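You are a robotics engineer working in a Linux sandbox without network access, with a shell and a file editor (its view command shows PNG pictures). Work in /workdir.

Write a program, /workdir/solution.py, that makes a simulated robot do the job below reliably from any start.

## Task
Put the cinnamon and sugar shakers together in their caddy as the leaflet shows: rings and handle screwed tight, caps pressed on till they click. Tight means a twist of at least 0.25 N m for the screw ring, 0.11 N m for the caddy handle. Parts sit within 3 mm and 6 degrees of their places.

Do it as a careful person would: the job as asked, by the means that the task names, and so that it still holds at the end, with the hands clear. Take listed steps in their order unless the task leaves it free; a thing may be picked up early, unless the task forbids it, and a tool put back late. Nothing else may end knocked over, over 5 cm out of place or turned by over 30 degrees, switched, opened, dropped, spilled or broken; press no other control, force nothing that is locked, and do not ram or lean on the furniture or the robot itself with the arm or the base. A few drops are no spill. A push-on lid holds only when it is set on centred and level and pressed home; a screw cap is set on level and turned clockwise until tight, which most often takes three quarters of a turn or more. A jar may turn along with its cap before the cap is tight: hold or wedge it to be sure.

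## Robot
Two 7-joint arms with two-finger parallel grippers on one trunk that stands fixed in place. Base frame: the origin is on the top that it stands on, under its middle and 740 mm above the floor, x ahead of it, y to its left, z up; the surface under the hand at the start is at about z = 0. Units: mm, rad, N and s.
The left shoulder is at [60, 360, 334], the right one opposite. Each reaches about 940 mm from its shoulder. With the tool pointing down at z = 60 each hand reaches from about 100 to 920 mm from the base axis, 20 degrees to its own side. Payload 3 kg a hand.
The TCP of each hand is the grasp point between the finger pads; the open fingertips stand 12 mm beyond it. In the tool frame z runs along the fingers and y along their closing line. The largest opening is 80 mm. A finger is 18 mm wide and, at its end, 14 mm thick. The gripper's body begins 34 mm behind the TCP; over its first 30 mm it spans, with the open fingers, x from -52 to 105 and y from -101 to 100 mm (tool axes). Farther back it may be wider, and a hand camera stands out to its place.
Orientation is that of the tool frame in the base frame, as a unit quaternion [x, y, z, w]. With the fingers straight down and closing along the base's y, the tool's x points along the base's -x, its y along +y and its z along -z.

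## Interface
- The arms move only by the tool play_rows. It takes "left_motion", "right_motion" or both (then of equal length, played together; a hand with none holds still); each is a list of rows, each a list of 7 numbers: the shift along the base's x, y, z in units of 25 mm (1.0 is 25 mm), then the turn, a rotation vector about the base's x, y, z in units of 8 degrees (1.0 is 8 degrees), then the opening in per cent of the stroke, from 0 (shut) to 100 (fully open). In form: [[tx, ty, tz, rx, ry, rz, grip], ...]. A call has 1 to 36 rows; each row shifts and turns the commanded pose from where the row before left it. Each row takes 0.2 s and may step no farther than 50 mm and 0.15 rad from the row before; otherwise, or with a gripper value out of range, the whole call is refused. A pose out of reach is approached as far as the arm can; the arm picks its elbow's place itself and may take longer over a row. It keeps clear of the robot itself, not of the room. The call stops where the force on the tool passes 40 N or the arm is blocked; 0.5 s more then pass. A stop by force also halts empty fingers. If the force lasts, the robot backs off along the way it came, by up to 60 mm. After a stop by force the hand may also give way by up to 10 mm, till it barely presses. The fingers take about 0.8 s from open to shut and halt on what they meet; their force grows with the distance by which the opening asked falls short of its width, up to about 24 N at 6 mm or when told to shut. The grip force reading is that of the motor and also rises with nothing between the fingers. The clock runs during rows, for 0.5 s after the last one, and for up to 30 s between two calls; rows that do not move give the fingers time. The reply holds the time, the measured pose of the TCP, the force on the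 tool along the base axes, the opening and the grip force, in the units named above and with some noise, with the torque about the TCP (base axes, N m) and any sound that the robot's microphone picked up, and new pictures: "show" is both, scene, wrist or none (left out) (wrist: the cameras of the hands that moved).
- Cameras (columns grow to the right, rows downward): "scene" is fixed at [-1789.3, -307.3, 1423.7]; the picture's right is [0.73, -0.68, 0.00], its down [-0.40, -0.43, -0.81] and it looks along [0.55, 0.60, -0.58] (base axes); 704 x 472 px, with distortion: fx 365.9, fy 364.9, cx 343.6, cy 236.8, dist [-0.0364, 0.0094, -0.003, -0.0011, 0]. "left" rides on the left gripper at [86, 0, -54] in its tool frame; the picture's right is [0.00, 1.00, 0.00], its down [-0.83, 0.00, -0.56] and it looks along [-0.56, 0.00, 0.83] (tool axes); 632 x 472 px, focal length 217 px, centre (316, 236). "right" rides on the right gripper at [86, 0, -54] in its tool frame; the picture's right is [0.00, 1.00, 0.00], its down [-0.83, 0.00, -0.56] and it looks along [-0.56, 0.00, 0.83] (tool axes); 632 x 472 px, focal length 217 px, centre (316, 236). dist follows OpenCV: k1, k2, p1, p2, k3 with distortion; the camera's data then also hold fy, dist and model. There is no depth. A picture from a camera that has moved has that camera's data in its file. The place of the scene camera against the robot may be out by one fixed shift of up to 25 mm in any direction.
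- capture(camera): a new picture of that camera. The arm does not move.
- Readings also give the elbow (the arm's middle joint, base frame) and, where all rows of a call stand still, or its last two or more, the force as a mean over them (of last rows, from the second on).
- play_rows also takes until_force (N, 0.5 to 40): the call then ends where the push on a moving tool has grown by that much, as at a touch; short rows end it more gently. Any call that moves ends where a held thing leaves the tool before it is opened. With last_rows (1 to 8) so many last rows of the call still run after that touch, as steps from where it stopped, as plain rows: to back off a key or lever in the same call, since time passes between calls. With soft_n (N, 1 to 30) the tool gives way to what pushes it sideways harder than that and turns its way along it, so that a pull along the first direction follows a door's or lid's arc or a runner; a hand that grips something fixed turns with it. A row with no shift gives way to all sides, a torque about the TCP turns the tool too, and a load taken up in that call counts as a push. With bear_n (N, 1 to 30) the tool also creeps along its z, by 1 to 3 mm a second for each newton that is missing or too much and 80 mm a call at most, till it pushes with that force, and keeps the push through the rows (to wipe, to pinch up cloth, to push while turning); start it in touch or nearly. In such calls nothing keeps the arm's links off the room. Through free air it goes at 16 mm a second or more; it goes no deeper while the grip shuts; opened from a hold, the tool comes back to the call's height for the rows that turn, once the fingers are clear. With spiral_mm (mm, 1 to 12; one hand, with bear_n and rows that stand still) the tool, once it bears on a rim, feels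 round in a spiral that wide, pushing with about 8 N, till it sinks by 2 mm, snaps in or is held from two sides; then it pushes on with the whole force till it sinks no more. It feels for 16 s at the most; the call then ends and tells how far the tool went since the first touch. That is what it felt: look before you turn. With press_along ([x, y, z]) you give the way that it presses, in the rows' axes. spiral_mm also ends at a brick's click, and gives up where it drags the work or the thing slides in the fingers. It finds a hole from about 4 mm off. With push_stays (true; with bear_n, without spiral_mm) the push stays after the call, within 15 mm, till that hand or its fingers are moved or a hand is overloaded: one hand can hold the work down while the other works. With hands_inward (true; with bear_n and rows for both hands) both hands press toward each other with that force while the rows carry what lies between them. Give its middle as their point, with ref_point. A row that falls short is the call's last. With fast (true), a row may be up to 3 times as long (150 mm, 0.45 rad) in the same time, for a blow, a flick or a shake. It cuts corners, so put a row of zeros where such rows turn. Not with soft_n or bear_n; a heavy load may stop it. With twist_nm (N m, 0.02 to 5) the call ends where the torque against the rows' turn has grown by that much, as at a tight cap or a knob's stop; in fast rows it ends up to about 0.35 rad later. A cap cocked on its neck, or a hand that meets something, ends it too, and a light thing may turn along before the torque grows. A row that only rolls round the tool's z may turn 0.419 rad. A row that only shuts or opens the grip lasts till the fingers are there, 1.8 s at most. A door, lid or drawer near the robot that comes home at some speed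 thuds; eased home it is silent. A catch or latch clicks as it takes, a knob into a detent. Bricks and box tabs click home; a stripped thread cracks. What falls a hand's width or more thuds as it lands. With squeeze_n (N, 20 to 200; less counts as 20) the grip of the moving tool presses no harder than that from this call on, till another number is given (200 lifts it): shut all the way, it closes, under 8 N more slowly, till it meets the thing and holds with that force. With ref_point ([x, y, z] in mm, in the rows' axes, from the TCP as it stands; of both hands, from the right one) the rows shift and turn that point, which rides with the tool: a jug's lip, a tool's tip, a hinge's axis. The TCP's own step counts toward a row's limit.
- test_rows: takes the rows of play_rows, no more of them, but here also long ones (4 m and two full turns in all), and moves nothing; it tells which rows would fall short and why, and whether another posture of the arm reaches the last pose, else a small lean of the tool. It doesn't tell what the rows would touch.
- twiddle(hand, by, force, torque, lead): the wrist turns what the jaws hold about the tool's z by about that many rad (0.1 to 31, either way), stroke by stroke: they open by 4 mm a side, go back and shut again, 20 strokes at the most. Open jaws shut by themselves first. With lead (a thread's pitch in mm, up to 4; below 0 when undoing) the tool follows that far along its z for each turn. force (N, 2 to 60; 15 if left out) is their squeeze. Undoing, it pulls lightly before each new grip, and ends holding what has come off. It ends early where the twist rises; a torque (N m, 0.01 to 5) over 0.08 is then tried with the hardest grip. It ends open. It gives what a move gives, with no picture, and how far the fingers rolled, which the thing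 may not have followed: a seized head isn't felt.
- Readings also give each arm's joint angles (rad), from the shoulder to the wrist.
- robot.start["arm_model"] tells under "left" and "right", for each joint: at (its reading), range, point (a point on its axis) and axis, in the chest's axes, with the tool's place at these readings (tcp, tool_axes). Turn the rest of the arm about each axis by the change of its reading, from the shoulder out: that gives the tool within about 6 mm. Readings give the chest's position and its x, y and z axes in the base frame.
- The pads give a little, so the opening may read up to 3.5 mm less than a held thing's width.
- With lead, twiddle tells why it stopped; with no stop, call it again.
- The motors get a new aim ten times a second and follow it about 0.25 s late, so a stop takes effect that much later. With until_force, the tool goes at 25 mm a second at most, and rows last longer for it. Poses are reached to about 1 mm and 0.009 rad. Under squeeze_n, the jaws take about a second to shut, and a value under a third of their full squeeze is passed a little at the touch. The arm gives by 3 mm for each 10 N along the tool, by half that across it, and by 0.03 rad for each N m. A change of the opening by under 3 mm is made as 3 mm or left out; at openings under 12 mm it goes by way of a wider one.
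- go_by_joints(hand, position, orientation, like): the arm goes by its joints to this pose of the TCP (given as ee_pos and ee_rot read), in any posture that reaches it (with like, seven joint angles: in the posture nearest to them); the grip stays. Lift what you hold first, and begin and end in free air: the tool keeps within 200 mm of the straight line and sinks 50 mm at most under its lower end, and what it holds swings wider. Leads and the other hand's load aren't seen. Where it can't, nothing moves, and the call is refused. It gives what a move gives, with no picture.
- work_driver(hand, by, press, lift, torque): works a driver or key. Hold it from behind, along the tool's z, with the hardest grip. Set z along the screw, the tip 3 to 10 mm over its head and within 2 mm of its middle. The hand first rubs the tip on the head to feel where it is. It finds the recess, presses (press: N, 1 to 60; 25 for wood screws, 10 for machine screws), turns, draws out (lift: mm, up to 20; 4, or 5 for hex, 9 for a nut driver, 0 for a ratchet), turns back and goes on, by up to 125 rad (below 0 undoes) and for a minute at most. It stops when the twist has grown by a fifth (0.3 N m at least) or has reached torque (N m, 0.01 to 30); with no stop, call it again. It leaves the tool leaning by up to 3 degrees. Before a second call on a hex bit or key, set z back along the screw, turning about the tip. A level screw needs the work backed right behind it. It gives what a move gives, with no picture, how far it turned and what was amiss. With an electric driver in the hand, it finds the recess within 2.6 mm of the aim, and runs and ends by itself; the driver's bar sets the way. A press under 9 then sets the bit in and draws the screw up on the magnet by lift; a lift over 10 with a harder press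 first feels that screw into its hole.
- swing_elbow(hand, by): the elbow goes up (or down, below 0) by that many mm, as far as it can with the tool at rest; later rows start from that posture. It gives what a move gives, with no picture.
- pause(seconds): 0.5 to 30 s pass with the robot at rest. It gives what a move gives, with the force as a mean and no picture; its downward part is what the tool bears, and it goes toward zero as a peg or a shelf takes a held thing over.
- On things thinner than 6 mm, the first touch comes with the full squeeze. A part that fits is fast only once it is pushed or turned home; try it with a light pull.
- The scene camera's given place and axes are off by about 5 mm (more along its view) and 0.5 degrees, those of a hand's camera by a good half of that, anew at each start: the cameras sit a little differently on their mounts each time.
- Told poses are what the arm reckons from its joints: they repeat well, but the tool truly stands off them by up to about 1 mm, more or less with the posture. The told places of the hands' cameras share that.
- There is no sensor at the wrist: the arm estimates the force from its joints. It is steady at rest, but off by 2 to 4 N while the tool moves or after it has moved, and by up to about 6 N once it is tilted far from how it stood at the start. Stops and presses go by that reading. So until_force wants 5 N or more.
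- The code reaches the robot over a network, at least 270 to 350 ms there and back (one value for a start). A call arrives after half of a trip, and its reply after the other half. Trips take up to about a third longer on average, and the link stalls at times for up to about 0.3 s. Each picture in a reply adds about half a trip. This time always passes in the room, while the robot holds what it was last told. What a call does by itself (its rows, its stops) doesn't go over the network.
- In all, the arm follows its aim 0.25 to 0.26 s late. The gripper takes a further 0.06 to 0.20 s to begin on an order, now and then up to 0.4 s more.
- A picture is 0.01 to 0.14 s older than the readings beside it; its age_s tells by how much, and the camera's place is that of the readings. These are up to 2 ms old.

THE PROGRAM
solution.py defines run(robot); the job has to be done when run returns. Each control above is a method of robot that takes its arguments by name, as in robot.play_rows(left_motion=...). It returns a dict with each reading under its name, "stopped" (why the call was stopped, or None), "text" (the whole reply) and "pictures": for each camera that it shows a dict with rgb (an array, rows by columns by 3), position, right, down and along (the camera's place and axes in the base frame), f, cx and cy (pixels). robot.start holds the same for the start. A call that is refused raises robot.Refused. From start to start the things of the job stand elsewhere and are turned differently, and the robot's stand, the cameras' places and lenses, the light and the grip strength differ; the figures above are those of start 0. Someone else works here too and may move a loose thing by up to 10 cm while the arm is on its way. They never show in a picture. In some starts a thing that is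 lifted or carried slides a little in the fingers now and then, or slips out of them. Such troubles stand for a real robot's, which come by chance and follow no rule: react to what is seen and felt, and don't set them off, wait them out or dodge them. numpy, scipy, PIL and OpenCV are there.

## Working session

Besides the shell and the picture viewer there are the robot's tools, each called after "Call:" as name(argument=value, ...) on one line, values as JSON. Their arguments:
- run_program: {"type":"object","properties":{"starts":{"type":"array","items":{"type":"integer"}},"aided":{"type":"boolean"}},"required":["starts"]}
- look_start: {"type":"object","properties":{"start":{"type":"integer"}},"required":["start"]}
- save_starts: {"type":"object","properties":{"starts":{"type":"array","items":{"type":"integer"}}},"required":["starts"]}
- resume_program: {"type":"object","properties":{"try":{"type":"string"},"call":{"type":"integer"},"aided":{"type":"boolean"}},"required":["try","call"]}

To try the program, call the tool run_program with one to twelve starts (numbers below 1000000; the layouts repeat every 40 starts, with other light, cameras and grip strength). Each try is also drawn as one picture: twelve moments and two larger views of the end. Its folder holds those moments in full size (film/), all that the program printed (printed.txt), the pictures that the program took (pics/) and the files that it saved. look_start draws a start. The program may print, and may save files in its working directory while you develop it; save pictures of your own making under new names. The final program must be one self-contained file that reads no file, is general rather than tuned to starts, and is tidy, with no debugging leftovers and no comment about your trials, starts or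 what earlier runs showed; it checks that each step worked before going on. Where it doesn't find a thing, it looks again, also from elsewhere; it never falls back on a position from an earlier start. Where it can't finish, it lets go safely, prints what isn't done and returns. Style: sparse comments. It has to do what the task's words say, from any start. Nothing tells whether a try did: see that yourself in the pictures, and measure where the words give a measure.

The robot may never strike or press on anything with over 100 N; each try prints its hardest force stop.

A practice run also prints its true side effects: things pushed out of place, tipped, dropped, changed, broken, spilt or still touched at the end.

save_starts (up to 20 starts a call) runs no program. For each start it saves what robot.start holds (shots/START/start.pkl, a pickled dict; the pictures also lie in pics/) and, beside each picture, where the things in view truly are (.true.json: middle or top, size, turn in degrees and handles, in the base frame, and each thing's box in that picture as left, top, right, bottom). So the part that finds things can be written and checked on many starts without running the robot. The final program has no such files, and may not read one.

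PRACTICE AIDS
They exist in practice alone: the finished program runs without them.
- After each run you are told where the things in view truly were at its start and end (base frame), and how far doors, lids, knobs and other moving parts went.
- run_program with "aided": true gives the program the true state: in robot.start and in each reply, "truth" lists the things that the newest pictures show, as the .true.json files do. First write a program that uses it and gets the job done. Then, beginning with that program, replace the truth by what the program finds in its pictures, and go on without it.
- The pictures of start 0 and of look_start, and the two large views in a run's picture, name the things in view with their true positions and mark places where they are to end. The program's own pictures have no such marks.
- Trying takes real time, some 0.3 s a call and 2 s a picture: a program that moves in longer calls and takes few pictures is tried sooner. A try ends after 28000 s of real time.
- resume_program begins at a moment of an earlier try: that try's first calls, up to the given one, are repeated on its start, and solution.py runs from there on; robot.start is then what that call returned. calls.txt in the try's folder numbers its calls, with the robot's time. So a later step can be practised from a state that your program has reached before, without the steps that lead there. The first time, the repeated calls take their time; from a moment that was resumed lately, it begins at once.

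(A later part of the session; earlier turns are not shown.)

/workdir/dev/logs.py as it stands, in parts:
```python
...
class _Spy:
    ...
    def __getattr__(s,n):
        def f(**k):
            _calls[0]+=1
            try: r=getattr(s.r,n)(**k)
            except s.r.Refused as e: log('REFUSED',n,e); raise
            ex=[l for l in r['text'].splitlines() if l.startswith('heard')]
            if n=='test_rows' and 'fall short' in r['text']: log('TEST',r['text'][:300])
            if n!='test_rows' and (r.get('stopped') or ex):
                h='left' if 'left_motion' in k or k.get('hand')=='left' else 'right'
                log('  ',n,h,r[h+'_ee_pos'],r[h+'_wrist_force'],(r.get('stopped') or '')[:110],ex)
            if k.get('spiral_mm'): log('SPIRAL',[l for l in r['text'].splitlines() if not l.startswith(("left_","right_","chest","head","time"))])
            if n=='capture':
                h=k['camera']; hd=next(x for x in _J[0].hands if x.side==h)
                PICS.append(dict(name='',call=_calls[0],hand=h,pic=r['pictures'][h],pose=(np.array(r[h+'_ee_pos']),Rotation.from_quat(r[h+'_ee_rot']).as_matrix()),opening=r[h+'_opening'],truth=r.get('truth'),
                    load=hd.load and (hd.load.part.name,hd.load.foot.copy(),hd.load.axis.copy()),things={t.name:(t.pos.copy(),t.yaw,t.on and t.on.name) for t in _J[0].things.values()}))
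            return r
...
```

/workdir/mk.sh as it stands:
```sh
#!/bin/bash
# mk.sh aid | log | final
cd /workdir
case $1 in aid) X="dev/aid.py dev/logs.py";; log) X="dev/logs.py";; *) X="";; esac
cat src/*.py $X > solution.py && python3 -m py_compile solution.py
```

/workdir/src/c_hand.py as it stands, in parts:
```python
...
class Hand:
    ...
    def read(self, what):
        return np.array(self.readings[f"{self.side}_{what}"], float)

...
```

```bash
cd /workdir && cat src/f_job.py
```

```text
# ---------------------------------------------------------------- the job

@dataclass
class Load:
    """A part in the jaws: its foot and its upright axis in the tool's frame."""
    part: Thing
    foot: np.ndarray
    axis: np.ndarray
    yaw: float = 0.

    @property
    def tilt(self):
        """The tool's tilt at which the part stands upright."""
        return np.arctan2(self.axis[0], -self.axis[2])

    def points(self):
        upright = np.array([0, 0, 0, self.yaw, self.tilt])
        return self.part.outline() @ axes(upright) + self.foot


class Job(Looker):
    def take_stance(self, stance, pose, opening, skip=(), other=None):
        """Bring the empty hand to the pose, from which it can go on to the stance."""
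        hand = stance.hand
        top = self.planner.ascent(stance, pose, skip, other)
        if top is None:
            return False
        if other is None:
            self.park(self.planner.other(hand))
        self.withdraw(hand)
        q, _ = hand.arm.solve(top[None], stance.guess(top[None]))
        hand.grip = opening
        if not (hand.jump(top, q[0]) and hand.can_follow(pose, stance.pose)):
            return False
        hand.travel(pose)
        return True

    def seat(self, part, under):
        """Where the part's foot belongs."""
        if part.kind is JAR:
            side = 1 if part.name.startswith("sugar") else -1
            return under.pos + side * WELL_OFFSET * heading(under.yaw) + JAR.seat * UP
        return np.r_[under.pos[:2], part.kind.seat]

    def ways(self, part, foot, under=None, yaw=0.):
        """Workable ways to bring the part there: the stances at both ends and the way between."""
        for _, take, put in self.planner.transfers(part, foot, under, yaw)[:24]:
            load = self.grasped(part, take.pose[:3], axes(take.pose), take.pose[3])
            hover = backed(put.pose, 100 / np.cos(put.pose[4]))
            way = self.planner.carry(take, moved(take.pose, 40 * UP), hover, part, load.points())
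            if way:
                yield take, put, way

    @staticmethod
    def grasped(part, tcp, tool, yaw):
        return Load(part, (part.pos - tcp) @ tool * [1, 0, 1], UP @ tool * [1, 0, 1], yaw)

    def set_aside(self, part, avoid=(), depth=0):
        for spot in self.planner.free_spots(part, avoid):
            if next(self.ways(part, spot), None):
                return self.bring(part, spot=spot, depth=depth + 1)
        if depth < 2:
            for spot in self.planner.free_spots(part, avoid)[:2]:
                if self.clear_for(part, spot, depth=depth):
                    return self.bring(part, spot=spot, depth=depth + 1)
        raise Trouble(f"no way to move the {part.name}")

    def clear_for(self, part, foot, under=None, yaw=0., depth=0):
        """Move the loose parts aside that keep the hand from bringing this one there."""
        bare = self.planner.without([t for t in self.planner.loose() if t is not part])
        options = []
        for cost, take, put in bare.transfers(part, foot, under, yaw)[:40]:
            poses = np.array([take.pose, put.pose, backed(take.pose, 40.)])
            points = placed(hand_points(open_width(part.kind)), poses).reshape(-1, 3)
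            in_way = self.planner.in_way(points, part)
            options.append((cost + 6 * len(in_way), in_way, points))
        _, in_way, points = min(options, key=lambda option: option[0], default=(0, [], None))
        for thing in in_way:
            self.set_aside(thing, np.vstack([points, foot + part.outline()]), depth + 1)
        return bool(in_way)

    def bring(self, part, under=None, spot=None, yaw=0., depth=0):
        """Take the part and set it in its seat on another, or at a spot on the table."""
        reason = "it could not be reached"
        for attempt in range(7):
            try:
                if attempt and not self.find_again(part):
                    raise Trouble(f"the {part.name} is not to be seen")
                foot = self.seat(part, under) if under else spot
                plan = next((way for way in self.ways(part, foot, under, yaw) if self.reach(part, *way)), None)
                if plan:
                    if self.grasp(part, plan[0]) and self.deliver(part, under, foot, *plan[1:]):
                        return
                elif depth > 2 or not self.clear_for(part, foot, under, yaw, depth):
                    if not under or depth > 2:
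                        break
                    self.set_aside(part, depth=depth)
            except Trouble as trouble:
                reason = str(trouble)
                print(f"{part.name}: {reason}")
                self.recover()
        raise Trouble(f"the {part.name} is not in its place: {reason}")

    def reach(self, part, take, put, way):
        hover = backed(take.pose, 70.)
        return (self.take_stance(take, hover, open_width(part.kind))
                and take.hand.can_follow(take.pose, moved(take.pose, 40 * UP), way[0], way[3], *way[-2:], put.pose))

    def grasp(self, part, take):
        """Look once more, then close the jaws on the part; False if it has gone elsewhere."""
        hand, expected, yaw = take.hand, part.pos.copy(), part.yaw
        if not self.spot(hand, part):
            return False
        turned = wrap(part.yaw - yaw) if part.kind is CADDY else 0.
        pose = moved(take.pose, part.pos - expected, turned)
        if (norm(part.pos - expected) > 12 or abs(turned) > .15 or not self.planner.is_clear(
                take, [backed(pose, 70.), pose], open_width(part.kind), 3, self.planner.tower(part) + [part])):
            return False
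        hand.travel(backed(pose, 48.))
        if hand.move(pose, step=5, until_force=8) and (hand.move(pose, step=2, until_force=8)
                                                       and norm(hand.tcp - pose[:3]) > 2):
            raise Trouble("the fingers met something on the way down")
        if abs(hand.jaws(0) + 1 - part.kind.width) > 3.5:
            raise Trouble(f"the jaws closed at {hand.opening:.0f} mm")
        hand.load = self.grasped(part, hand.tcp, hand.tool, hand.pose[3])
        part.on = None
        return True

    def check_load(self, hand):
        part = hand.load.part
        part.pos = (hand.tcp + hand.tool @ hand.load.foot) * [1, 1, 0]
        if abs(hand.opening + 1 - part.kind.width) > 4:
            hand.load = None
            raise Trouble("it slipped out of the fingers")

    def deliver(self, part, under, foot, put, way):
        hand = put.hand
        for goals, step in (([moved(hand.pose, 40 * UP)], 10), (way, 24)):
            stopped = hand.move(*goals, step=step, turn=.1)
            self.check_load(hand)
            if stopped:
                raise Trouble(stopped)
        for _ in range(3):
            self.inspect(hand, under)
            if under:
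                if norm(self.seat(part, under) - foot) > 15:
                    raise Trouble(f"the {under.name} has moved")
                foot = self.seat(part, under)
            if self.lower(hand, foot, put.pose[3], search=under is not None):
                break
            hand.travel(moved(hand.pose, 45 * UP), way[-1], step=12)
            self.check_load(hand)
        else:
            raise Trouble("it does not go into its seat")
        self.release(hand, foot)
        part.on = under
        return self.spot(hand, part) and (under is None or norm(part.pos - self.seat(part, under)) < 4)

    def lower(self, hand, foot, yaw, search=False):
        """Lower the load until it touches; True if its foot is then at that height."""
        load = hand.load
        pose = np.r_[0, 0, 0, yaw, load.tilt]
        pose[:3] = foot - axes(pose) @ load.foot
        free = {JAR: 28, SIEVE: 14, RING: 32, CAP: 19, HANDLE: 16}[load.part.kind] if search else 12
        hand.travel(np.r_[pose[:2], max(hand.pose[2], pose[2] + free), pose[3:]], moved(pose, free * UP), step=14)
        self.check_load(hand)
        for _ in range(2):
            hand.move(moved(pose, -5 * UP), step=1.6, until_force=6, free=False)
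            if hand.tcp[2] < pose[2] + 2:
                return hand.tcp[2] > pose[2] - 3 or not search
        if search:
            hand.still(3, bear_n=8, spiral_mm=4, press_along=[0, 0, -1])
            hand.settle(1)
        self.check_load(hand)
        return -3 < hand.tcp[2] - pose[2] < 2

    def release(self, hand, foot):
        load, hand.load = hand.load, None
        load.part.pos = np.r_[(hand.tcp + hand.tool @ load.foot)[:2], foot[2]]
        load.part.yaw += hand.pose[3] - load.yaw
        hand.jaws(open_width(load.part.kind))
        hand.travel(backed(hand.pose, 70.), step=18)

    def recover(self):
        """Set down whatever is held and draw the hands back."""
        for hand in self.hands:
            if hand.load:
                raise Trouble("still holding")
            if hand.pose[2] < 200:
                hand.jaws(max(hand.grip, min(80, hand.opening + 16)))
                hand.move(backed(hand.pose, 70.), step=18)

    def place_caddy(self):
        """Both hands need room round the shakers later; move the caddy while it is empty."""
        caddy = self.things["caddy"]
        for _ in range(3):
            if self.planner.station_cost(caddy) < 11:
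                return
            stations = self.planner.stations(caddy)
            if not stations:
                return
            station, in_way = stations[0]
            outline = station.pos + 1.3 * station.outline()
            for thing in in_way:
                self.set_aside(thing, outline)
            self.bring(caddy, spot=station.pos, yaw=station.yaw)

    def stroke(self, hand, part, start, angle, pitch):
        """Grip, turn clockwise, let go; returns the angle turned."""
        hand.travel(start, turn=.145)
        if abs(hand.jaws(0) + 1 - part.kind.width) > 3.5:
            raise Trouble(f"the jaws missed the {part.name}")
        pressed = moved(start, -1.5 * UP)
        hand.move(pressed, moved(pressed, -pitch * angle / (2 * np.pi) * UP, -angle), twist_nm=.5, free=False)
        hand.jaws(part.kind.width + 12)
        return start[3] - hand.pose[3]

    def run_down(self, ring):
        """Spin the ring down its thread with one hand."""
        tower = self.planner.tower(ring)
        run = self.planner.sweep(ring, ring.pos - 2 * UP, tower)
        if not (run and self.take_stance(run[0], backed(run[0].pose, 70.), 68.)):
            raise Trouble("no room to turn the ring")
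        hand, window = run[0].hand, run[0].pose[3] - run[-1].pose[3]
        if not self.spot(hand, ring):
            raise Trouble("the ring is not to be seen")
        start, turned = np.r_[ring.pos[:2], ring.pos[2] + 12, run[0].pose[3:]], 0.
        hand.travel(backed(start, 30.))
        hand.move(start, step=5, until_force=8)
        while turned < rad(640):
            angle = self.stroke(hand, ring, moved(start, -min(4.5, RING_PITCH * turned / (2 * np.pi)) * UP), window,
                                RING_PITCH)
            if angle < window / 2:
                break
            turned += angle
        hand.travel(backed(hand.pose, 70.), step=18)
        ring.pos[2] = RING_HOME
        self.spot(hand, ring)

    def tighten(self, ring):
        """Hold the shaker with one hand and turn its ring tight with the other."""
        tower = self.planner.tower(ring)
        jar = next(t for t in tower if t.kind is JAR)
        jar.pos[:2] = ring.pos[:2]
        duets = self.planner.duets(jar, tower)
        if not duets:
            for _, hold, run in self.planner.without(self.planner.loose()).duets(jar, tower)[:1]:
                points = placed(hand_points(72.), np.array([s.pose for s in (hold, *run)])).reshape(-1, 3)
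                for thing in self.planner.in_way(points):
                    self.set_aside(thing, points)
            duets = self.planner.duets(jar, tower)
        for _, hold, run in duets[:6]:
            holder, turner = hold.hand, run[0].hand
            if not self.take_stance(hold, moved(hold.pose, 70 * UP), 76.):
                continue
            if holder.move(hold.pose, step=5, until_force=9):
                holder.move(hold.pose, step=3, until_force=9)
            if (norm(holder.tcp - hold.pose[:3]) < 3
                    and self.take_stance(run[0], backed(run[0].pose, 70.), 70., tower, hold)):
                break
            holder.travel(moved(holder.pose, 70 * UP), step=18)
        else:
            raise Trouble("no room for both hands at the shaker")
        if turner.move(run[0].pose, step=5, until_force=9):
            turner.move(run[0].pose, step=3, until_force=9)
        if abs(holder.jaws(0) + 1 - JAR.width) > 3.5:
            raise Trouble("the jaws missed the shaker")
        self.twist(holder, turner, run)
        holder.jaws(76)
        turner.travel(backed(turner.pose, 70.), step=18)
        self.withdraw(turner, hold)
        self.park(turner)
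        holder.travel(moved(holder.pose, 70 * UP), step=18)

    def twist(self, holder, turner, run):
        for _ in range(12):
            turner.travel(run[0].pose)
            turner.jaws(0)
            log("grip", holder.read("ft_torque"), turner.read("ft_torque"), holder.read("wrist_force"), turner.read("wrist_force"), turner.opening, holder.opening)
            turner.still(3); log("rest", holder.read("ft_torque"), turner.read("ft_torque"))
            stopped = turner.move(run[-1].pose, turn=.02, twist_nm=.4, free=False)
            log("turn", np.degrees(run[0].pose[3] - turner.pose[3]).round(1), holder.read("ft_torque"), turner.read("ft_torque"), stopped)
            if stopped:
                for _ in range(3):
                    turner.move(moved(turner.pose, yaw=-rad(1.2)), free=False)
                    log("more", holder.read("ft_torque"), turner.read("ft_torque"))
            turner.jaws(68)
            log("open", holder.read("ft_torque"), turner.read("ft_torque"))
            if stopped:
                return

    def press(self, cap):
        """Push the cap home with the closed fingertips."""
        point = cap.pos + 28 * UP
        stances = [s for hand in self.hands
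                   for s in self.planner.stances(hand, point, [0], 0., self.planner.tower(cap))]
        for stance in sorted(stances, key=lambda s: s.cost + 3 * (s.hand.pose[2] > 300))[:4]:
            hand = stance.hand
            if self.take_stance(stance, backed(stance.pose, 70.), 60.) and self.spot(hand, cap):
                break
        else:
            raise Trouble(f"no way to press the {cap.name}")
        pose = np.r_[cap.pos[:2], point[2], stance.pose[3:]]
        hand.jaws(0)
        hand.travel(moved(pose, 9 * UP), step=18)
        hand.move(moved(pose, -5 * UP), step=1.6, until_force=6, free=False)
        log("touch", hand.tcp, hand.heard_click)
        reply = hand.still(14, bear_n=29)
        log("press", hand.tcp, hand.read("wrist_force"), hand.heard_click, reply["stopped"])
        hand.travel(moved(hand.pose, 70 * UP), step=18)
        hand.jaws(60)

    def screw_handle(self, handle):
        point = handle.pos + HANDLE.grip * UP
        stances = [s for hand in self.hands for s in self.planner.stances(hand, point, [0], 45., [handle])]
        for stance in sorted(stances, key=lambda s: s.cost + abs(s.q[6] + .8))[:4]:
            hand = stance.hand
            if self.take_stance(stance, backed(stance.pose, 70.), 48.) and self.spot(hand, handle):
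                break
        else:
            raise Trouble("no way to turn the handle")
        pose = np.r_[handle.pos + HANDLE.grip * UP, stance.pose[3:]]
        hand.travel(backed(pose, 35.))
        hand.move(pose, step=5, until_force=8)
        for _ in range(3):
            log("before", hand.tcp, hand.q)
            reply = self.robot.twiddle(hand=hand.side, by=30, force=15, torque=.16, lead=HANDLE_PITCH)
            self.readings.update(reply)
            hand.settle(1)
            log("twiddle", hand.tcp, hand.q, hand.opening, [l for l in reply["text"].splitlines() if not l.startswith(("left_", "right_", "chest", "head", "time"))])
            if "twist" in reply["text"]:
                break
        hand.jaws(0)
        hand.move(moved(hand.pose, -5 * UP), free=False)
        log("grip", hand.read("ft_torque"), hand.read("wrist_force"))
        stopped = hand.move(moved(hand.pose, yaw=-rad(25)), turn=.02, twist_nm=.3, free=False)
        log("turn", hand.read("ft_torque"), hand.read("wrist_force"), stopped)
        for _ in range(2):
            hand.move(moved(hand.pose, yaw=-rad(1.2)), free=False)
            log("more", hand.read("ft_torque"))
        hand.jaws(48)
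        log("open", hand.read("ft_torque"))
        hand.travel(backed(hand.pose, 70.), step=18)
        self.spot(hand, handle)

    def assemble(self):
        self.survey()
        self.place_caddy()
        things, caddy = self.things, self.things["caddy"]
        tops = [caddy, caddy]
        for names in PARTS:
            for side, name in enumerate(names):
                part = things[name]
                self.bring(part, tops[side])
                tops[side] = part
                if part.kind is RING:
                    self.run_down(part)
                elif part.kind is CAP:
                    self.press(part)
            for part in tops:
                if part.kind is RING:
                    self.tighten(part)
        self.bring(things["handle"], caddy)
        self.screw_handle(things["handle"])


def run(robot):
    job = Job(robot)
    try:
        job.assemble()
    except Trouble as trouble:
        print(f"Not finished: {trouble}")
        job.recover()
    for hand in job.hands:
        job.park(hand)
```

```bash
cd /workdir && python3 - <<'E'
s=open('dev/logs.py').read()
s=s.replace("pose=(np.array(r[h+'_ee_pos']),Rotation.from_quat(r[h+'_ee_rot']).as_matrix()),opening=r[h+'_opening']","pose=(hd.tcp,hd.tool),opening=hd.opening,q=hd.q")
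s=s.replace("r[h+'_ee_pos'],r[h+'_wrist_force']","r.get(h+'_ee_pos'),r.get(h+'_wrist_force')")
open('dev/logs.py','w').write(s)
E
./mk.sh aid
```

```text
(no output)
```

Call:
run_program(starts=[2,3], aided=true)

```text
start 2: the program ran to its end; ended at 865 s after 431 calls; force stops 0; side effects: none; picture: runs/025_start2/film.png
truly, at the start (base frame, mm): shaker caddy middle [316.0, -65.0, 19.0], turned 6.0 degrees; cinnamon shaker middle [259.0, -321.0, 41.0], turned 42.0 degrees; gold sieve middle [297.0, 221.0, 12.0], turned -50.0 degrees; sugar shaker middle [170.0, 58.0, 41.0], turned 172.0 degrees; silver sieve middle [389.0, -192.0, 12.0], turned -12.0 degrees; screw ring middle [124.0, -131.0, 7.0], turned 85.0 degrees; brown cap middle [265.0, -196.0, 8.0], turned -63.0 degrees; screw ring middle [279.0, 38.0, 7.0], turned 89.0 degrees; white cap middle [354.0, 88.0, 8.0], turned 18.0 degrees; caddy handle middle [429.0, 230.0, 77.0], turned 87.0 degrees; handle holder middle [429.0, 230.0, 15.0], turned -93.0 degrees; leaflet middle [576.0, -55.0, 133.0], turned -97.0 degrees
truly, at the end (base frame, mm): shaker caddy middle [317.0, -65.0, 19.0], turned 5.0 degrees; cinnamon shaker middle [273.0, -70.0, 49.0], turned 48.0 degrees; sugar shaker middle [362.0, -61.0, 49.0], turned 9.0 degrees; screw ring middle [273.0, -70.0, 88.0], turned -171.0 degrees; brown cap middle [273.0, -70.0, 103.0], turned -57.0 degrees; screw ring middle [362.0, -61.0, 86.0], turned 61.0 degrees; white cap middle [362.0, -61.0, 103.0], turned -25.0 degrees; caddy handle middle [429.0, 230.0, 77.0], turned 87.0 degrees; candied fig middle [257.0, -661.0, 18.0], turned -15.0 degrees; candied pumpkin strip middle [319.0, -662.0, 11.0], turned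 9.0 degrees; candied orange middle [374.0, -663.0, 12.0], turned -15.0 degrees; candied cherry middle [317.0, -599.0, 14.0], turned -1.0 degrees; fruit dish middle [317.0, -630.0, 6.0], turned -90.0 degrees; candied orange middle [261.0, -597.0, 12.0], turned 18.0 degrees; candied cherry middle [373.0, -596.0, 14.0], turned 20.0 degrees
white cap: it slipped out of the fingers
white cap: it slipped out of the fingers
white cap: it slipped out of the fingers
Not finished: the left hand did not arrive: out of reach

start 3: the program ran to its end; ended at 361 s after 447 calls; force stops 0; side effects: none; picture: runs/025_start3/film.png
truly, at the start (base frame, mm): shaker caddy middle [323.0, -133.0, 19.0], turned -96.0 degrees; cinnamon shaker middle [241.0, -382.0, 41.0], turned 21.0 degrees; gold sieve middle [314.0, 44.0, 12.0], turned -63.0 degrees; sugar shaker middle [506.0, 127.0, 41.0], turned -11.0 degrees; silver sieve middle [334.0, -378.0, 12.0], turned -164.0 degrees; screw ring middle [216.0, -227.0, 7.0], turned -114.0 degrees; brown cap middle [230.0, -112.0, 8.0], turned 114.0 degrees; screw ring middle [141.0, 18.0, 7.0], turned -88.0 degrees; white cap middle [131.0, 237.0, 8.0], turned -106.0 degrees; caddy handle middle [323.0, 127.0, 77.0], turned 96.0 degrees; leaflet middle [592.0, -202.0, 133.0], turned -83.0 degrees; handle holder middle [323.0, 127.0, 15.0], turned -84.0 degrees; candied cherry middle [373.0, -596.0, 14.0], turned 20.0 degrees; candied cherry middle [317.0, -599.0, 14.0], turned -1.0 degrees
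truly, at the end (base frame, mm): shaker caddy middle [340.0, -140.0, 19.0], turned -100.0 degrees; cinnamon shaker middle [241.0, -382.0, 41.0], turned 21.0 degrees; gold sieve middle [314.0, 44.0, 12.0], turned -63.0 degrees; sugar shaker middle [506.0, 127.0, 41.0], turned -11.0 degrees; silver sieve middle [334.0, -378.0, 12.0], turned -164.0 degrees; screw ring middle [216.0, -227.0, 7.0], turned -114.0 degrees; brown cap middle [230.0, -112.0, 8.0], turned 114.0 degrees; screw ring middle [141.0, 18.0, 7.0], turned -88.0 degrees; white cap middle [131.0, 237.0, 8.0], turned -106.0 degrees; caddy handle middle [323.0, 127.0, 77.0], turned 96.0 degrees; candied fig middle [257.0, -661.0, 18.0], turned -15.0 degrees; candied pumpkin strip middle [319.0, -662.0, 11.0], turned 9.0 degrees; candied orange middle [374.0, -663.0, 12.0], turned -15.0 degrees; candied cherry middle [317.0, -599.0, 14.0], turned -1.0 degrees; fruit dish middle [317.0, -630.0, 6.0], turned -90.0 degrees; candied orange middle [261.0, -597.0, 12.0], turned 18.0 degrees
cinnamon shaker: the cinnamon shaker is not in its place: it could not be reached
cinnamon shaker: the cinnamon shaker is not in its place: it could not be reached
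cinnamon shaker: the cinnamon shaker is not in its place: it could not be reached
cinnamon shaker: the cinnamon shaker is not in its place: it could not be reached
cinnamon shaker: the cinnamon shaker is not in its place: it could not be reached
cinnamon shaker: the cinnamon shaker is not in its place: it could not be reached
cinnamon shaker: the cinnamon shaker is not in its place: it could not be reached
Not finished: the cinnamon shaker is not in its place: the cinnamon shaker is not in its place: it could not be reached
```

```bash
cd /workdir && cut -c1-230 runs/025_start2/log.txt
```

```text
[52] BRING cinnamon shaker caddy
[52] TAKE_STANCE left:[ 259. -321.   60.] y-44 t0  
[53] REFUSED go_by_joints it found no way there; nothing moved
[53] TAKE_STANCE left:[ 259. -321.   60.] y-59 t0  
[54] REFUSED go_by_joints it found no way there; nothing moved
[54] TAKE_STANCE left:[ 259. -321.   60.] y-74 t0  
[55] REFUSED go_by_joints it found no way there; nothing moved
[55] TAKE_STANCE left:[ 259. -321.   60.] y-134 t0  
[59] GRASP cinnamon shaker left:[ 259. -321.   60.] y-134 t0
[60] spot cinnamon shaker ([259.0, -321.0, 41.0], [0.0, 82.0], 0)
[63] DELIVER cinnamon shaker caddy [271.25 -69.7    8.  ] left:[271. -70.  68.] y-124 t0 
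[66] inspect cinnamon shaker slide [-0.6  0.   0.4] tilt 0 
[68]    play_rows left [271.7, -70.1, 67.8] [0.2, -0.1, -0.4] stopped in row 20 (left hand): the force on the tool changed by as much as was asked; the commanded pose now l []
[71] spot cinnamon shaker ([272.0, -70.0, 49.0], [8.0, 90.0], 0)
[71] BRING sugar shaker caddy
[71] SET_ASIDE sugar shaker 
[71] BRING sugar shaker [ 375. -315.    0.] 
[71] TAKE_STANCE left:[170.  58.  60.] y-100 t0  
[76] GRASP sugar shaker left:[170.  58.  60.] y-100 t0
[77] spot sugar shaker ([170.0, 58.0, 41.0], [0.0, 82.0], 0)
[80] DELIVER sugar shaker  [ 375. -315.    0.] left:[ 375. -315.   60.] y-95 t0 
[83] inspect sugar shaker slide [0.7 0.  0.1] tilt 0 
[85]    play_rows left [375.6, -315.3, 59.7] [-0.6, 0.7, 0.5] stopped in row 11 (left hand): the force on the tool changed by as much as was asked; the commanded pose now l []
[88] spot sugar shaker ([376.0, -315.0, 41.0], [0.0, 82.0], 0)
[89] spot sugar shaker ([376.0, -315.0, 41.0], [0.0, 82.0], 0)
[89] TAKE_STANCE left:[ 376. -315.   60.] y-50 t0  
[94] GRASP sugar shaker left:[ 376. -315.   60.] y-50 t0
[95] spot sugar shaker ([376.0, -315.0, 41.0], [0.0, 82.0], 0)
[98] DELIVER sugar shaker caddy [360.75 -60.3    8.  ] left:[361. -60.  68.] y-39 t0 
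[101] inspect sugar shaker slide [0.6 0.  0.4] tilt 0 
[103]    play_rows left [360.9, -60.6, 68.8] [-0.7, -0.5, 1.3] stopped in row 20 (left hand): the force on the tool changed by as much as was asked; the commanded pose now l []
[106] spot sugar shaker ([361.0, -61.0, 49.0], [8.0, 90.0], 0)
[106] BRING gold sieve cinnamon shaker
[106] TAKE_STANCE right:[297. 221.  21.] y53 t0  
[112] GRASP gold sieve right:[297. 221.  21.] y53 t0
[113] spot gold sieve ([297.0, 221.0, 12.0], [0.0, 23.0], 0)
[116] DELIVER gold sieve cinnamon shaker [272. -70.  84.] right:[272. -70. 105.] y39 t0 
[119] inspect gold sieve slide [-0.4 -0.  -0.7] tilt 0 
[121]    play_rows right [272.6, -69.8, 105.3] [-0.1, -0.6, -0.3] stopped in row 13 (right hand): the force on the tool changed by as much as was asked; the commanded pose now  []
[124] spot gold sieve ([273.0, -70.0, 96.0], [84.0, 107.0], 0)
[124] BRING silver sieve sugar shaker
[124] TAKE_STANCE left:[ 389. -192.   21.] y-44 t0  
[130] GRASP silver sieve left:[ 389. -192.   21.] y-44 t0
[131] spot silver sieve ([389.0, -192.0, 12.0], [0.0, 23.0], 0)
[134] DELIVER silver sieve sugar shaker [361. -61.  84.] left:[361. -61. 105.] y-39 t0 
[137] inspect silver sieve slide [0.1 0.  0.2] tilt 0 
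[139]    play_rows left [360.2, -60.5, 104.9] [-0.1, 0.0, -0.7] stopped in row 12 (left hand): the force on the tool changed by as much as was asked; the commanded pose now l []
[142] spot silver sieve ([361.0, -61.0, 96.0], [84.0, 107.0], 0)
[142] BRING first ring gold sieve
[142] TAKE_STANCE left:[ 124. -131.   14.] y-293 t0  
[142] TAKE_STANCE left:[ 124. -131.   14.] y-293 t0  
[142] TAKE_STANCE left:[ 124. -131.   14.] y-293 t0  
[142] TAKE_STANCE left:[ 124. -131.   14.] y-293 t0  
[142] TAKE_STANCE left:[ 124. -131.   14.] y-293 t0  
[142] TAKE_STANCE left:[ 124. -131.   14.] y-293 t0  
[142] TAKE_STANCE left:[ 124. -131.   14.] y-293 t0  
[142] TAKE_STANCE left:[ 124. -131.   14.] y-308 t0  
[147] GRASP first ring left:[ 124. -131.   14.] y-308 t0
[148] spot first ring ([124.0, -131.0, 7.0], [0.0, 15.0], 0)
[151] DELIVER first ring gold sieve [273. -70.  83.] left:[273. -70.  98.] y-229 t0 
[154] inspect first ring slide [-0.5  0.   0.3] tilt 0 
[156]    play_rows left [272.6, -70.2, 98.2] [0.3, 0.6, 0.2] stopped in row 24 (left hand): the force on the tool changed by as much as was asked; the commanded pose now l []
[159] spot first ring ([272.0, -70.0, 91.0], [83.0, 98.0], 0)
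[159] RUN_DOWN first ring
[159] TAKE_STANCE left:[272. -70.  96.] y-109 t0  
[164] spot first ring ([272.0, -70.0, 91.0], [83.0, 98.0], 0)
[173]    play_rows left [271.9, -69.7, 92.9] [0.9, 0.9, 0.0] stopped in row 7 (left hand): the torque grew by the amount asked; the commanded pose is now the measured one []
[176] spot first ring ([273.0, -70.0, 89.0], [82.0, 97.0], 0)
[176] BRING second ring silver sieve
[176] TAKE_STANCE left:[279.  38.  14.] y-101 t0  
[181] GRASP second ring left:[279.  38.  14.] y-101 t0
[182] spot second ring ([279.0, 38.0, 7.0], [0.0, 15.0], 0)
[185] DELIVER second ring silver sieve [361. -61.  83.] left:[361. -61.  98.] y-129 t0 
[188] inspect second ring slide [0.1 0.  0. ] tilt 0 
[190]    play_rows left [360.5, -62.0, 105.5] [-1.1, -0.1, -1.3] stopped in row 17 (left hand): the force on the tool changed by as much as was asked; the commanded pose now l []
[191]    play_rows left [360.7, -61.0, 97.4] [-0.2, -0.2, -0.1] stopped in row 7 (left hand): the force on the tool changed by as much as was asked; the commanded pose now li []
[194] spot second ring ([361.0, -61.0, 91.0], [83.0, 98.0], 0)
[194] RUN_DOWN second ring
[194] TAKE_STANCE left:[361. -61.  96.] y-114 t0  
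[199] spot second ring ([361.0, -61.0, 91.0], [83.0, 98.0], 0)
[227] spot second ring ([361.0, -61.0, 86.0], [79.0, 93.0], 0)
[227] TIGHTEN first ring
[227] TAKE_STANCE left:[269. -74.  60.] y-139 t76  
[227] TAKE_STANCE left:[269. -74.  60.] y-131 t76  
[229] REFUSED go_by_joints it found no way there; nothing moved
[229] TAKE_STANCE right:[268. -72.  60.] y204 t83  
[229] TAKE_STANCE right:[271. -65.  60.] y114 t83  
[230] REFUSED go_by_joints it found no way there; nothing moved
[236] TAKE_STANCE left:[273. -70.  96.] y-206 t-35    right:[271. -65.  60.] y114 t83
[243] grip [ 0.05  0.02 -0.18] [ 0.11 -0.32 -0.07] [1.  0.1 1. ] [-2.6 -0.1 -0.1] 55.1 49.0
[244] rest [ 0.07  0.01 -0.2 ] [ 0.11 -0.33 -0.08]
[245] turn 15.0 [ 0.08  0.02 -0.26] [ 0.15 -0.26 -0.04] None
[246] open [ 0.    0.07 -0.18] [ 0.2  -0.04  0.  ]
[248] grip [-0.01  0.06 -0.17] [ 0.39 -0.3  -0.15] [ 0.9 -0.6  1. ] [-1.7 -0.6  0.1] 54.7 49.0
[249] rest [-0.03  0.06 -0.17] [ 0.39 -0.3  -0.16]
[250] turn 15.0 [-0.02  0.05 -0.2 ] [ 0.22 -0.17 -0.1 ] None
[251] open [-0.03  0.05 -0.2 ] [ 0.23 -0.11 -0.05]
[253] grip [ 0.    0.02 -0.17] [ 0.1  -0.17 -0.09] [ 1.4 -0.4  1.2] [-1.2  0.6 -0.8] 55.1 49.0
[254] rest [-0.01  0.04 -0.2 ] [ 0.1  -0.16 -0.08]
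[255] turn 15.0 [ 0.02  0.01 -0.2 ] [ 0.14 -0.34 -0.19] None
[256] open [-0.02  0.03 -0.19] [ 0.15 -0.34 -0.2 ]
[258] grip [ 0.01  0.05 -0.16] [ 0.25 -0.32 -0.15] [ 1.1 -0.9  1.5] [-2.3 -0.1  0.4] 54.7 49.0
[259] rest [-0.02  0.05 -0.16] [ 0.23 -0.3  -0.16]
[260] turn 15.0 [ 0.    0.04 -0.21] [ 0.14 -0.15 -0.03] None
[261] open [ 0.    0.04 -0.19] [ 0.15 -0.18 -0.04]
[263] grip [ 0.02  0.02 -0.18] [ 0.2  -0.19 -0.09] [ 1.  -1.   1.4] [-1.9  0.6 -0.7] 55.1 49.0
[264] rest [ 0.01  0.05 -0.21] [ 0.18 -0.2  -0.09]
[265] turn 15.0 [ 0.    0.   -0.37] [ 0.06 -0.27 -0.13] None
[266] open [ 0.01  0.02 -0.36] [ 0.04 -0.29 -0.19]
[268] grip [ 0.02  0.03 -0.35] [ 0.06 -0.19 -0.08] [ 2.  -0.9  1.2] [-1.7  0.9  0.3] 54.4 49.0
[269] rest [ 0.01  0.03 -0.34] [ 0.04 -0.18 -0.09]
[270] turn 15.0 [ 0.02  0.01 -0.46] [ 0.1  -0.14 -0.08] None
[271] open [ 0.01  0.02 -0.44] [ 0.12 -0.14 -0.12]
[273] grip [ 0.04 -0.03 -0.43] [0.21 0.04 0.09] [ 2.5 -0.3  1.5] [-0.2  0.2 -0.4] 55.1 49.0
[274] rest [ 0.03 -0.03 -0.44] [0.19 0.04 0.1 ]
[275] turn 15.0 [ 0.11 -0.02 -0.5 ] [ 0.03 -0.24  0.06] None
[276] open [ 0.07 -0.02 -0.44] [ 0.05 -0.24  0.01]
[278] grip [ 0.07  0.   -0.45] [ 0.03 -0.25 -0.1 ] [ 1.8 -0.4  2. ] [-2.5  0.5 -0.9] 54.7 49.0
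[279] rest [ 0.08 -0.01 -0.47] [ 0.03 -0.25 -0.09]
[280] turn 15.0 [ 0.15 -0.01 -0.42] [ 0.11 -0.27 -0.13] None
[281] open [ 0.13  0.02 -0.4 ] [ 0.11 -0.28 -0.16]
[283] grip [ 0.07  0.01 -0.35] [ 0.16 -0.05 -0.07] [1.7 0.9 2.1] [-1.4 -0.7 -0.6] 55.1 49.0
[284] rest [ 0.08 -0.01 -0.35] [ 0.17 -0.05 -0.08]
[285] turn 15.0 [ 0.08 -0.04 -0.39] [ 0.22 -0.15 -0.14] None
[286] open [ 0.11 -0.02 -0.35] [ 0.22 -0.16 -0.15]
[288] grip [ 0.17  0.06 -0.39] [ 0.14 -0.17 -0.04] [2.5 0.1 2. ] [-1.6  0.5 -0.1] 54.7 49.0
[289] rest [ 0.16  0.04 -0.39] [ 0.11 -0.13 -0.06]
[290] turn 15.0 [-0.1  -0.01 -0.5 ] [ 0.23 -0.28 -0.11] None
[291] open [-0.1   0.04 -0.42] [ 0.26 -0.17 -0.15]
[293] grip [-0.26 -0.01 -0.36] [ 0.28  0.   -0.12] [2.5 0.7 0.9] [-2.3  0.1 -0.6] 55.1 49.0
[294] rest [-0.18 -0.02 -0.43] [ 0.27 -0.03 -0.06]
[295] turn 15.0 [-0.12  0.   -0.44] [ 0.36 -0.13  0.03] None
[296] open [-0.11  0.05 -0.43] [ 0.37 -0.14  0.02]
[298] grip [-0.13  0.06 -0.4 ] [ 0.14 -0.16  0.  ] [ 2.5 -0.4  0.9] [-2.3  0.4 -0.2] 54.7 49.0
[299] rest [-0.07  0.08 -0.44] [ 0.05 -0.16 -0.03]
[300] turn 15.0 [-0.1  -0.01 -0.38] [ 0.13 -0.15 -0.15] None
[301] open [-0.11  0.   -0.33] [ 0.1  -0.15 -0.17]
[306] TIGHTEN second ring
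[306] TAKE_STANCE right:[362. -67.  60.] y-83 t83  
[311] TAKE_STANCE left:[361. -61.  96.] y-92 t-45    right:[362. -67.  60.] y-83 t83
[318] grip [-0.05 -0.04 -0.02] [0.1  0.04 0.15] [-0.8 -2.1  1.7] [-1.3  1.2  2. ] 54.7 49.3
[319] rest [-0.03  0.02  0.06] [0.11 0.01 0.09]
[320]    play_rows left [361.2, -61.5, 96.1] [-2.7, 0.4, 2.3] stopped in row 12 (left hand): the torque grew by the amount asked; the commanded pose is now the measured one []
[320] turn 11.5 [ 0.15 -0.13  0.1 ] [ 0.01 -0.16 -0.07] stopped in row 12 (left hand): the torque grew by the amount asked; the commanded pose is now the measured one
[321] more [ 0.2  -0.25 -0.26] [-0.02 -0.02  0.23]
[322] more [ 0.08 -0.02 -0.5 ] [ 0.19 -0.16  0.44]
[323] more [ 0.14 -0.09 -0.56] [0.18 0.   0.61]
[324] open [ 0.05 -0.1   0.1 ] [ 0.01 -0.24 -0.04]
[329] BRING brown cap first ring
[329] TAKE_STANCE left:[ 265. -196.   14.] y-40 t0  
[335] GRASP brown cap left:[ 265. -196.   14.] y-40 t0
[336] spot brown cap ([265.0, -196.0, 8.0], [0.0, 16.0], 0)
[339] DELIVER brown cap first ring [273. -70.  96.] left:[273. -70. 110.] y-34 t0 
[342] inspect brown cap slide [-0.4 -0.  -0.3] tilt 0 
[344]    play_rows left [272.7, -69.9, 110.8] [-0.4, 0.8, -0.7] stopped in row 14 (left hand): the force on the tool changed by as much as was asked; the commanded pose now l []
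[347] spot brown cap ([273.0, -70.0, 104.0], [96.0, 112.0], 0)
[347] PRESS brown cap
[347] TAKE_STANCE left:[273. -70. 124.] y-34 t0  
[352] spot brown cap ([273.0, -70.0, 104.0], [96.0, 112.0], 0)
[355]    play_rows left [273.2, -70.3, 124.3] [-0.2, -0.5, 0.1] stopped in row 8 (left hand): the force on the tool changed by as much as was asked; the commanded pose now li []
[355] touch [273.2 -70.3 124.3] False
[356]    play_rows left [273.7, -71.3, 123.0] [-4.5, 5.6, 29.5]  ['heard: snap']
[356] press [273.7 -71.3 123. ] [-4.5  5.6 29.5] True None
[358] BRING white cap second ring
[358] TAKE_STANCE right:[354.  88.  14.] y42 t0  
[364] GRASP white cap right:[354.  88.  14.] y42 t0
[365] spot white cap ([354.0, 88.0, 8.0], [0.0, 16.0], 0)
[368] DELIVER white cap second ring [361. -60.  96.] right:[361. -60. 110.] y30 t0 
[370]    play_rows right [353.7, 87.5, 146.9] [-0.6, -1.4, -1.4] stopped in row 5 (right hand): the held thing left the tool; the commanded pose is now the measured one []
[370] PRINT white cap: it slipped out of the fingers
[370] RECOVER
[373] MOVED white cap [353.43  87.11   0.  ] -> [300.0, 119.0, 8.0] 0
[373] spot white cap ([300.0, 119.0, 8.0], [0.0, 16.0], 0)
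[373] TAKE_STANCE right:[300. 119.  14.] y48 t0  
[378] GRASP white cap right:[300. 119.  14.] y48 t0
[379] spot white cap ([300.0, 119.0, 8.0], [0.0, 16.0], 0)
[382] DELIVER white cap second ring [361. -60.  96.] right:[361. -60. 110.] y30 t0 
[384]    play_rows right [300.6, 118.3, 130.9] [-0.3, -0.6, -1.1] stopped in row 4 (right hand): the held thing left the tool; the commanded pose is now the measured one []
[384] PRINT white cap: it slipped out of the fingers
[384] RECOVER
[387] spot white cap ([297.0, 118.0, 8.0], [0.0, 16.0], 0)
[387] TAKE_STANCE right:[297. 118.  14.] y49 t0  
[392] GRASP white cap right:[297. 118.  14.] y49 t0
[393] spot white cap ([297.0, 118.0, 8.0], [0.0, 16.0], 0)
[396] DELIVER white cap second ring [361. -60.  96.] right:[361. -60. 110.] y30 t0 
[398]    play_rows right [340.8, 23.0, 210.2] [-1.0, 0.0, -0.9] stopped in row 14 (right hand): the held thing left the tool; the commanded pose is now the measured one ['heard: thud']
[398] PRINT white cap: it slipped out of the fingers
[398] RECOVER
[399] MOVED white cap [340.88  23.1    0.  ] -> [339.0, 49.0, 8.0] 0
[399] spot white cap ([339.0, 49.0, 8.0], [0.0, 16.0], 0)
[399] TAKE_STANCE left:[339.  49.  14.] y-123 t0  
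[405] GRASP white cap left:[339.  49.  14.] y-123 t0
[406] spot white cap ([339.0, 49.0, 8.0], [0.0, 16.0], 0)
[409] DELIVER white cap second ring [361. -60.  96.] left:[361. -60. 110.] y-129 t0 
[412] inspect white cap slide [0.  0.  2.1] tilt 0 SLID
[414]    play_rows left [361.9, -59.9, 113.5] [0.6, -0.2, 0.2] stopped in row 15 (left hand): the force on the tool changed by as much as was asked; the commanded pose now l []
[417] spot white cap ([361.0, -60.0, 104.0], [96.0, 112.0], 0)
[417] PRESS white cap
[417] TAKE_STANCE left:[361. -60. 124.] y-39 t0  
[422] spot white cap ([361.0, -60.0, 104.0], [96.0, 112.0], 0)
[425]    play_rows left [361.1, -60.6, 124.6] [-1.1, 0.1, 0.1] stopped in row 8 (left hand): the force on the tool changed by as much as was asked; the commanded pose now li []
[425] touch [361.1 -60.6 124.6] True
[426]    play_rows left [362.6, -61.7, 122.9] [-5.8, 6.2, 30.6]  ['heard: snap']
[426] press [362.6 -61.7 122.9] [-5.8  6.2 30.6] True None
[427] PRINT Not finished: the left hand did not arrive: out of reach
[427] RECOVER
[431] cpu 29.732198226
```

```bash
cd /workdir && cut -c1-200 runs/025_start3/log.txt | head -30
```

```text
[52] BRING caddy [ 340. -140.    0.] 
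[52] TAKE_STANCE left:[ 323. -133.   24.] y-186 t0  
[56] GRASP caddy left:[ 323. -133.   24.] y-186 t0
[57] spot caddy ([323.0, -133.0, 19.0], [0.0, 38.0], 0)
[60] DELIVER caddy  [ 340. -140.    0.] left:[ 340. -140.   24.] y-190 t0 
[63] inspect caddy slide [-0.2  0.   0.4] tilt 0 
[65]    play_rows left [340.8, -140.0, 24.4] [1.3, 0.4, -2.2] stopped in row 11 (left hand): the force on the tool changed by as much as was asked; the commanded pose now l []
[68] spot caddy ([340.0, -140.0, 19.0], [0.0, 38.0], 0)
[68] BRING cinnamon shaker caddy
[68] TAKE_STANCE left:[ 241. -382.   60.] y29 t15  
[70] REFUSED go_by_joints it found no way there; nothing moved
[70] TAKE_STANCE left:[ 241. -382.   60.] y29 t15  
[71] REFUSED go_by_joints it found no way there; nothing moved
[71] TAKE_STANCE left:[ 241. -382.   60.] y29 t15  
[72] REFUSED go_by_joints it found no way there; nothing moved
[72] TAKE_STANCE left:[ 241. -382.   60.] y29 t15  
[73] REFUSED go_by_joints it found no way there; nothing moved
[73] TAKE_STANCE left:[ 241. -382.   60.] y14 t15  
[74] REFUSED go_by_joints it found no way there; nothing moved
[74] TAKE_STANCE left:[ 241. -382.   60.] y29 t15  
[75] REFUSED go_by_joints it found no way there; nothing moved
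[75] TAKE_STANCE left:[ 241. -382.   60.] y14 t15  
[76] REFUSED go_by_joints it found no way there; nothing moved
[76] TAKE_STANCE left:[ 241. -382.   60.] y14 t15  
[77] REFUSED go_by_joints it found no way there; nothing moved
[77] TAKE_STANCE left:[ 241. -382.   60.] y14 t15  
[78] REFUSED go_by_joints it found no way there; nothing moved
[78] TAKE_STANCE left:[ 241. -382.   60.] y29 t15  
[79] REFUSED go_by_joints it found no way there; nothing moved
[79] TAKE_STANCE left:[ 241. -382.   60.] y29 t15  
```

View /workdir/runs/025_start2/film.png

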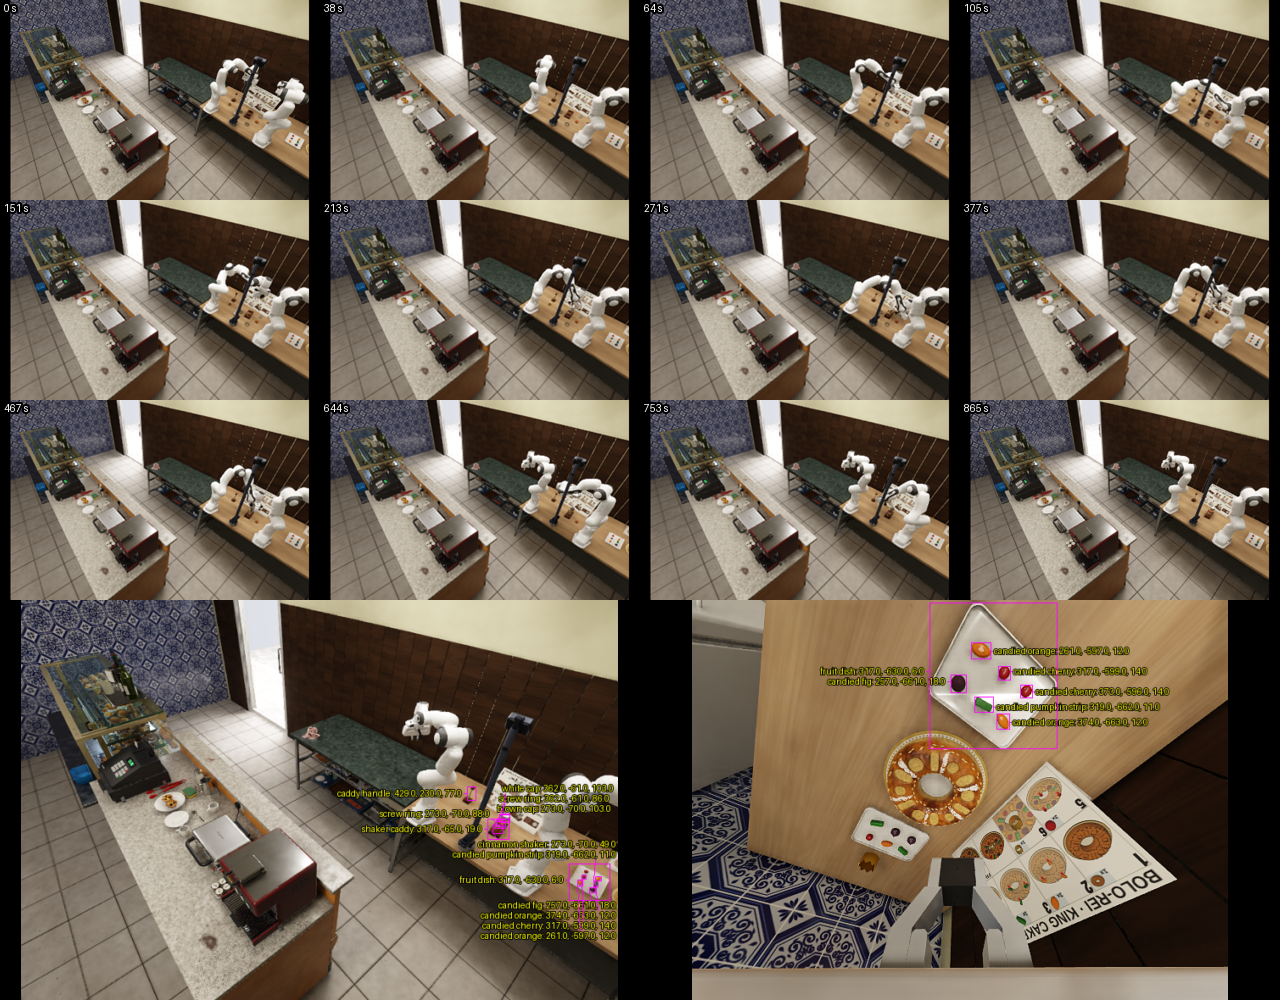

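```bash
cd /workdir && ls runs/025_start2; sed -n '160,178p' runs/025_start2/calls.txt | cut -c1-260; cat runs/025_start2/printed.txt | tail -5; cut -c1-200 runs/025_start3/log.txt | awk '{print $2,$3}' | sort | uniq -c | sort -rn | head
```

```text
calls.txt
film
film.png
log.pkl
log.txt
pics
printed.txt
solution.py
160 333.6 s play_rows
161 334.0 s capture
162 335.4 s play_rows
163 337.6 s play_rows
164 338.7 s play_rows
165 340.6 s play_rows
166 345.3 s play_rows
167 347.0 s play_rows
168 350.8 s play_rows
169 352.5 s play_rows
170 355.7 s play_rows
171 356.9 s play_rows
172 358.6 s play_rows
173 358.9 s capture
174 361.1 s play_rows
175 362.9 s go_by_joints
176 363.3 s test_rows
177 365.5 s play_rows
178 365.9 s test_rows
white cap: it slipped out of the fingers
white cap: it slipped out of the fingers
white cap: it slipped out of the fingers
Not finished: the left hand did not arrive: out of reach
    330 TAKE_STANCE left:[
    287 REFUSED go_by_joints
     42 TEST left
      8 RECOVER 
      8 BRING cinnamon
      7 SET_ASIDE cinnamon
      7 PRINT cinnamon
      6 spot cinnamon
      2 spot caddy
      1 play_rows left
```

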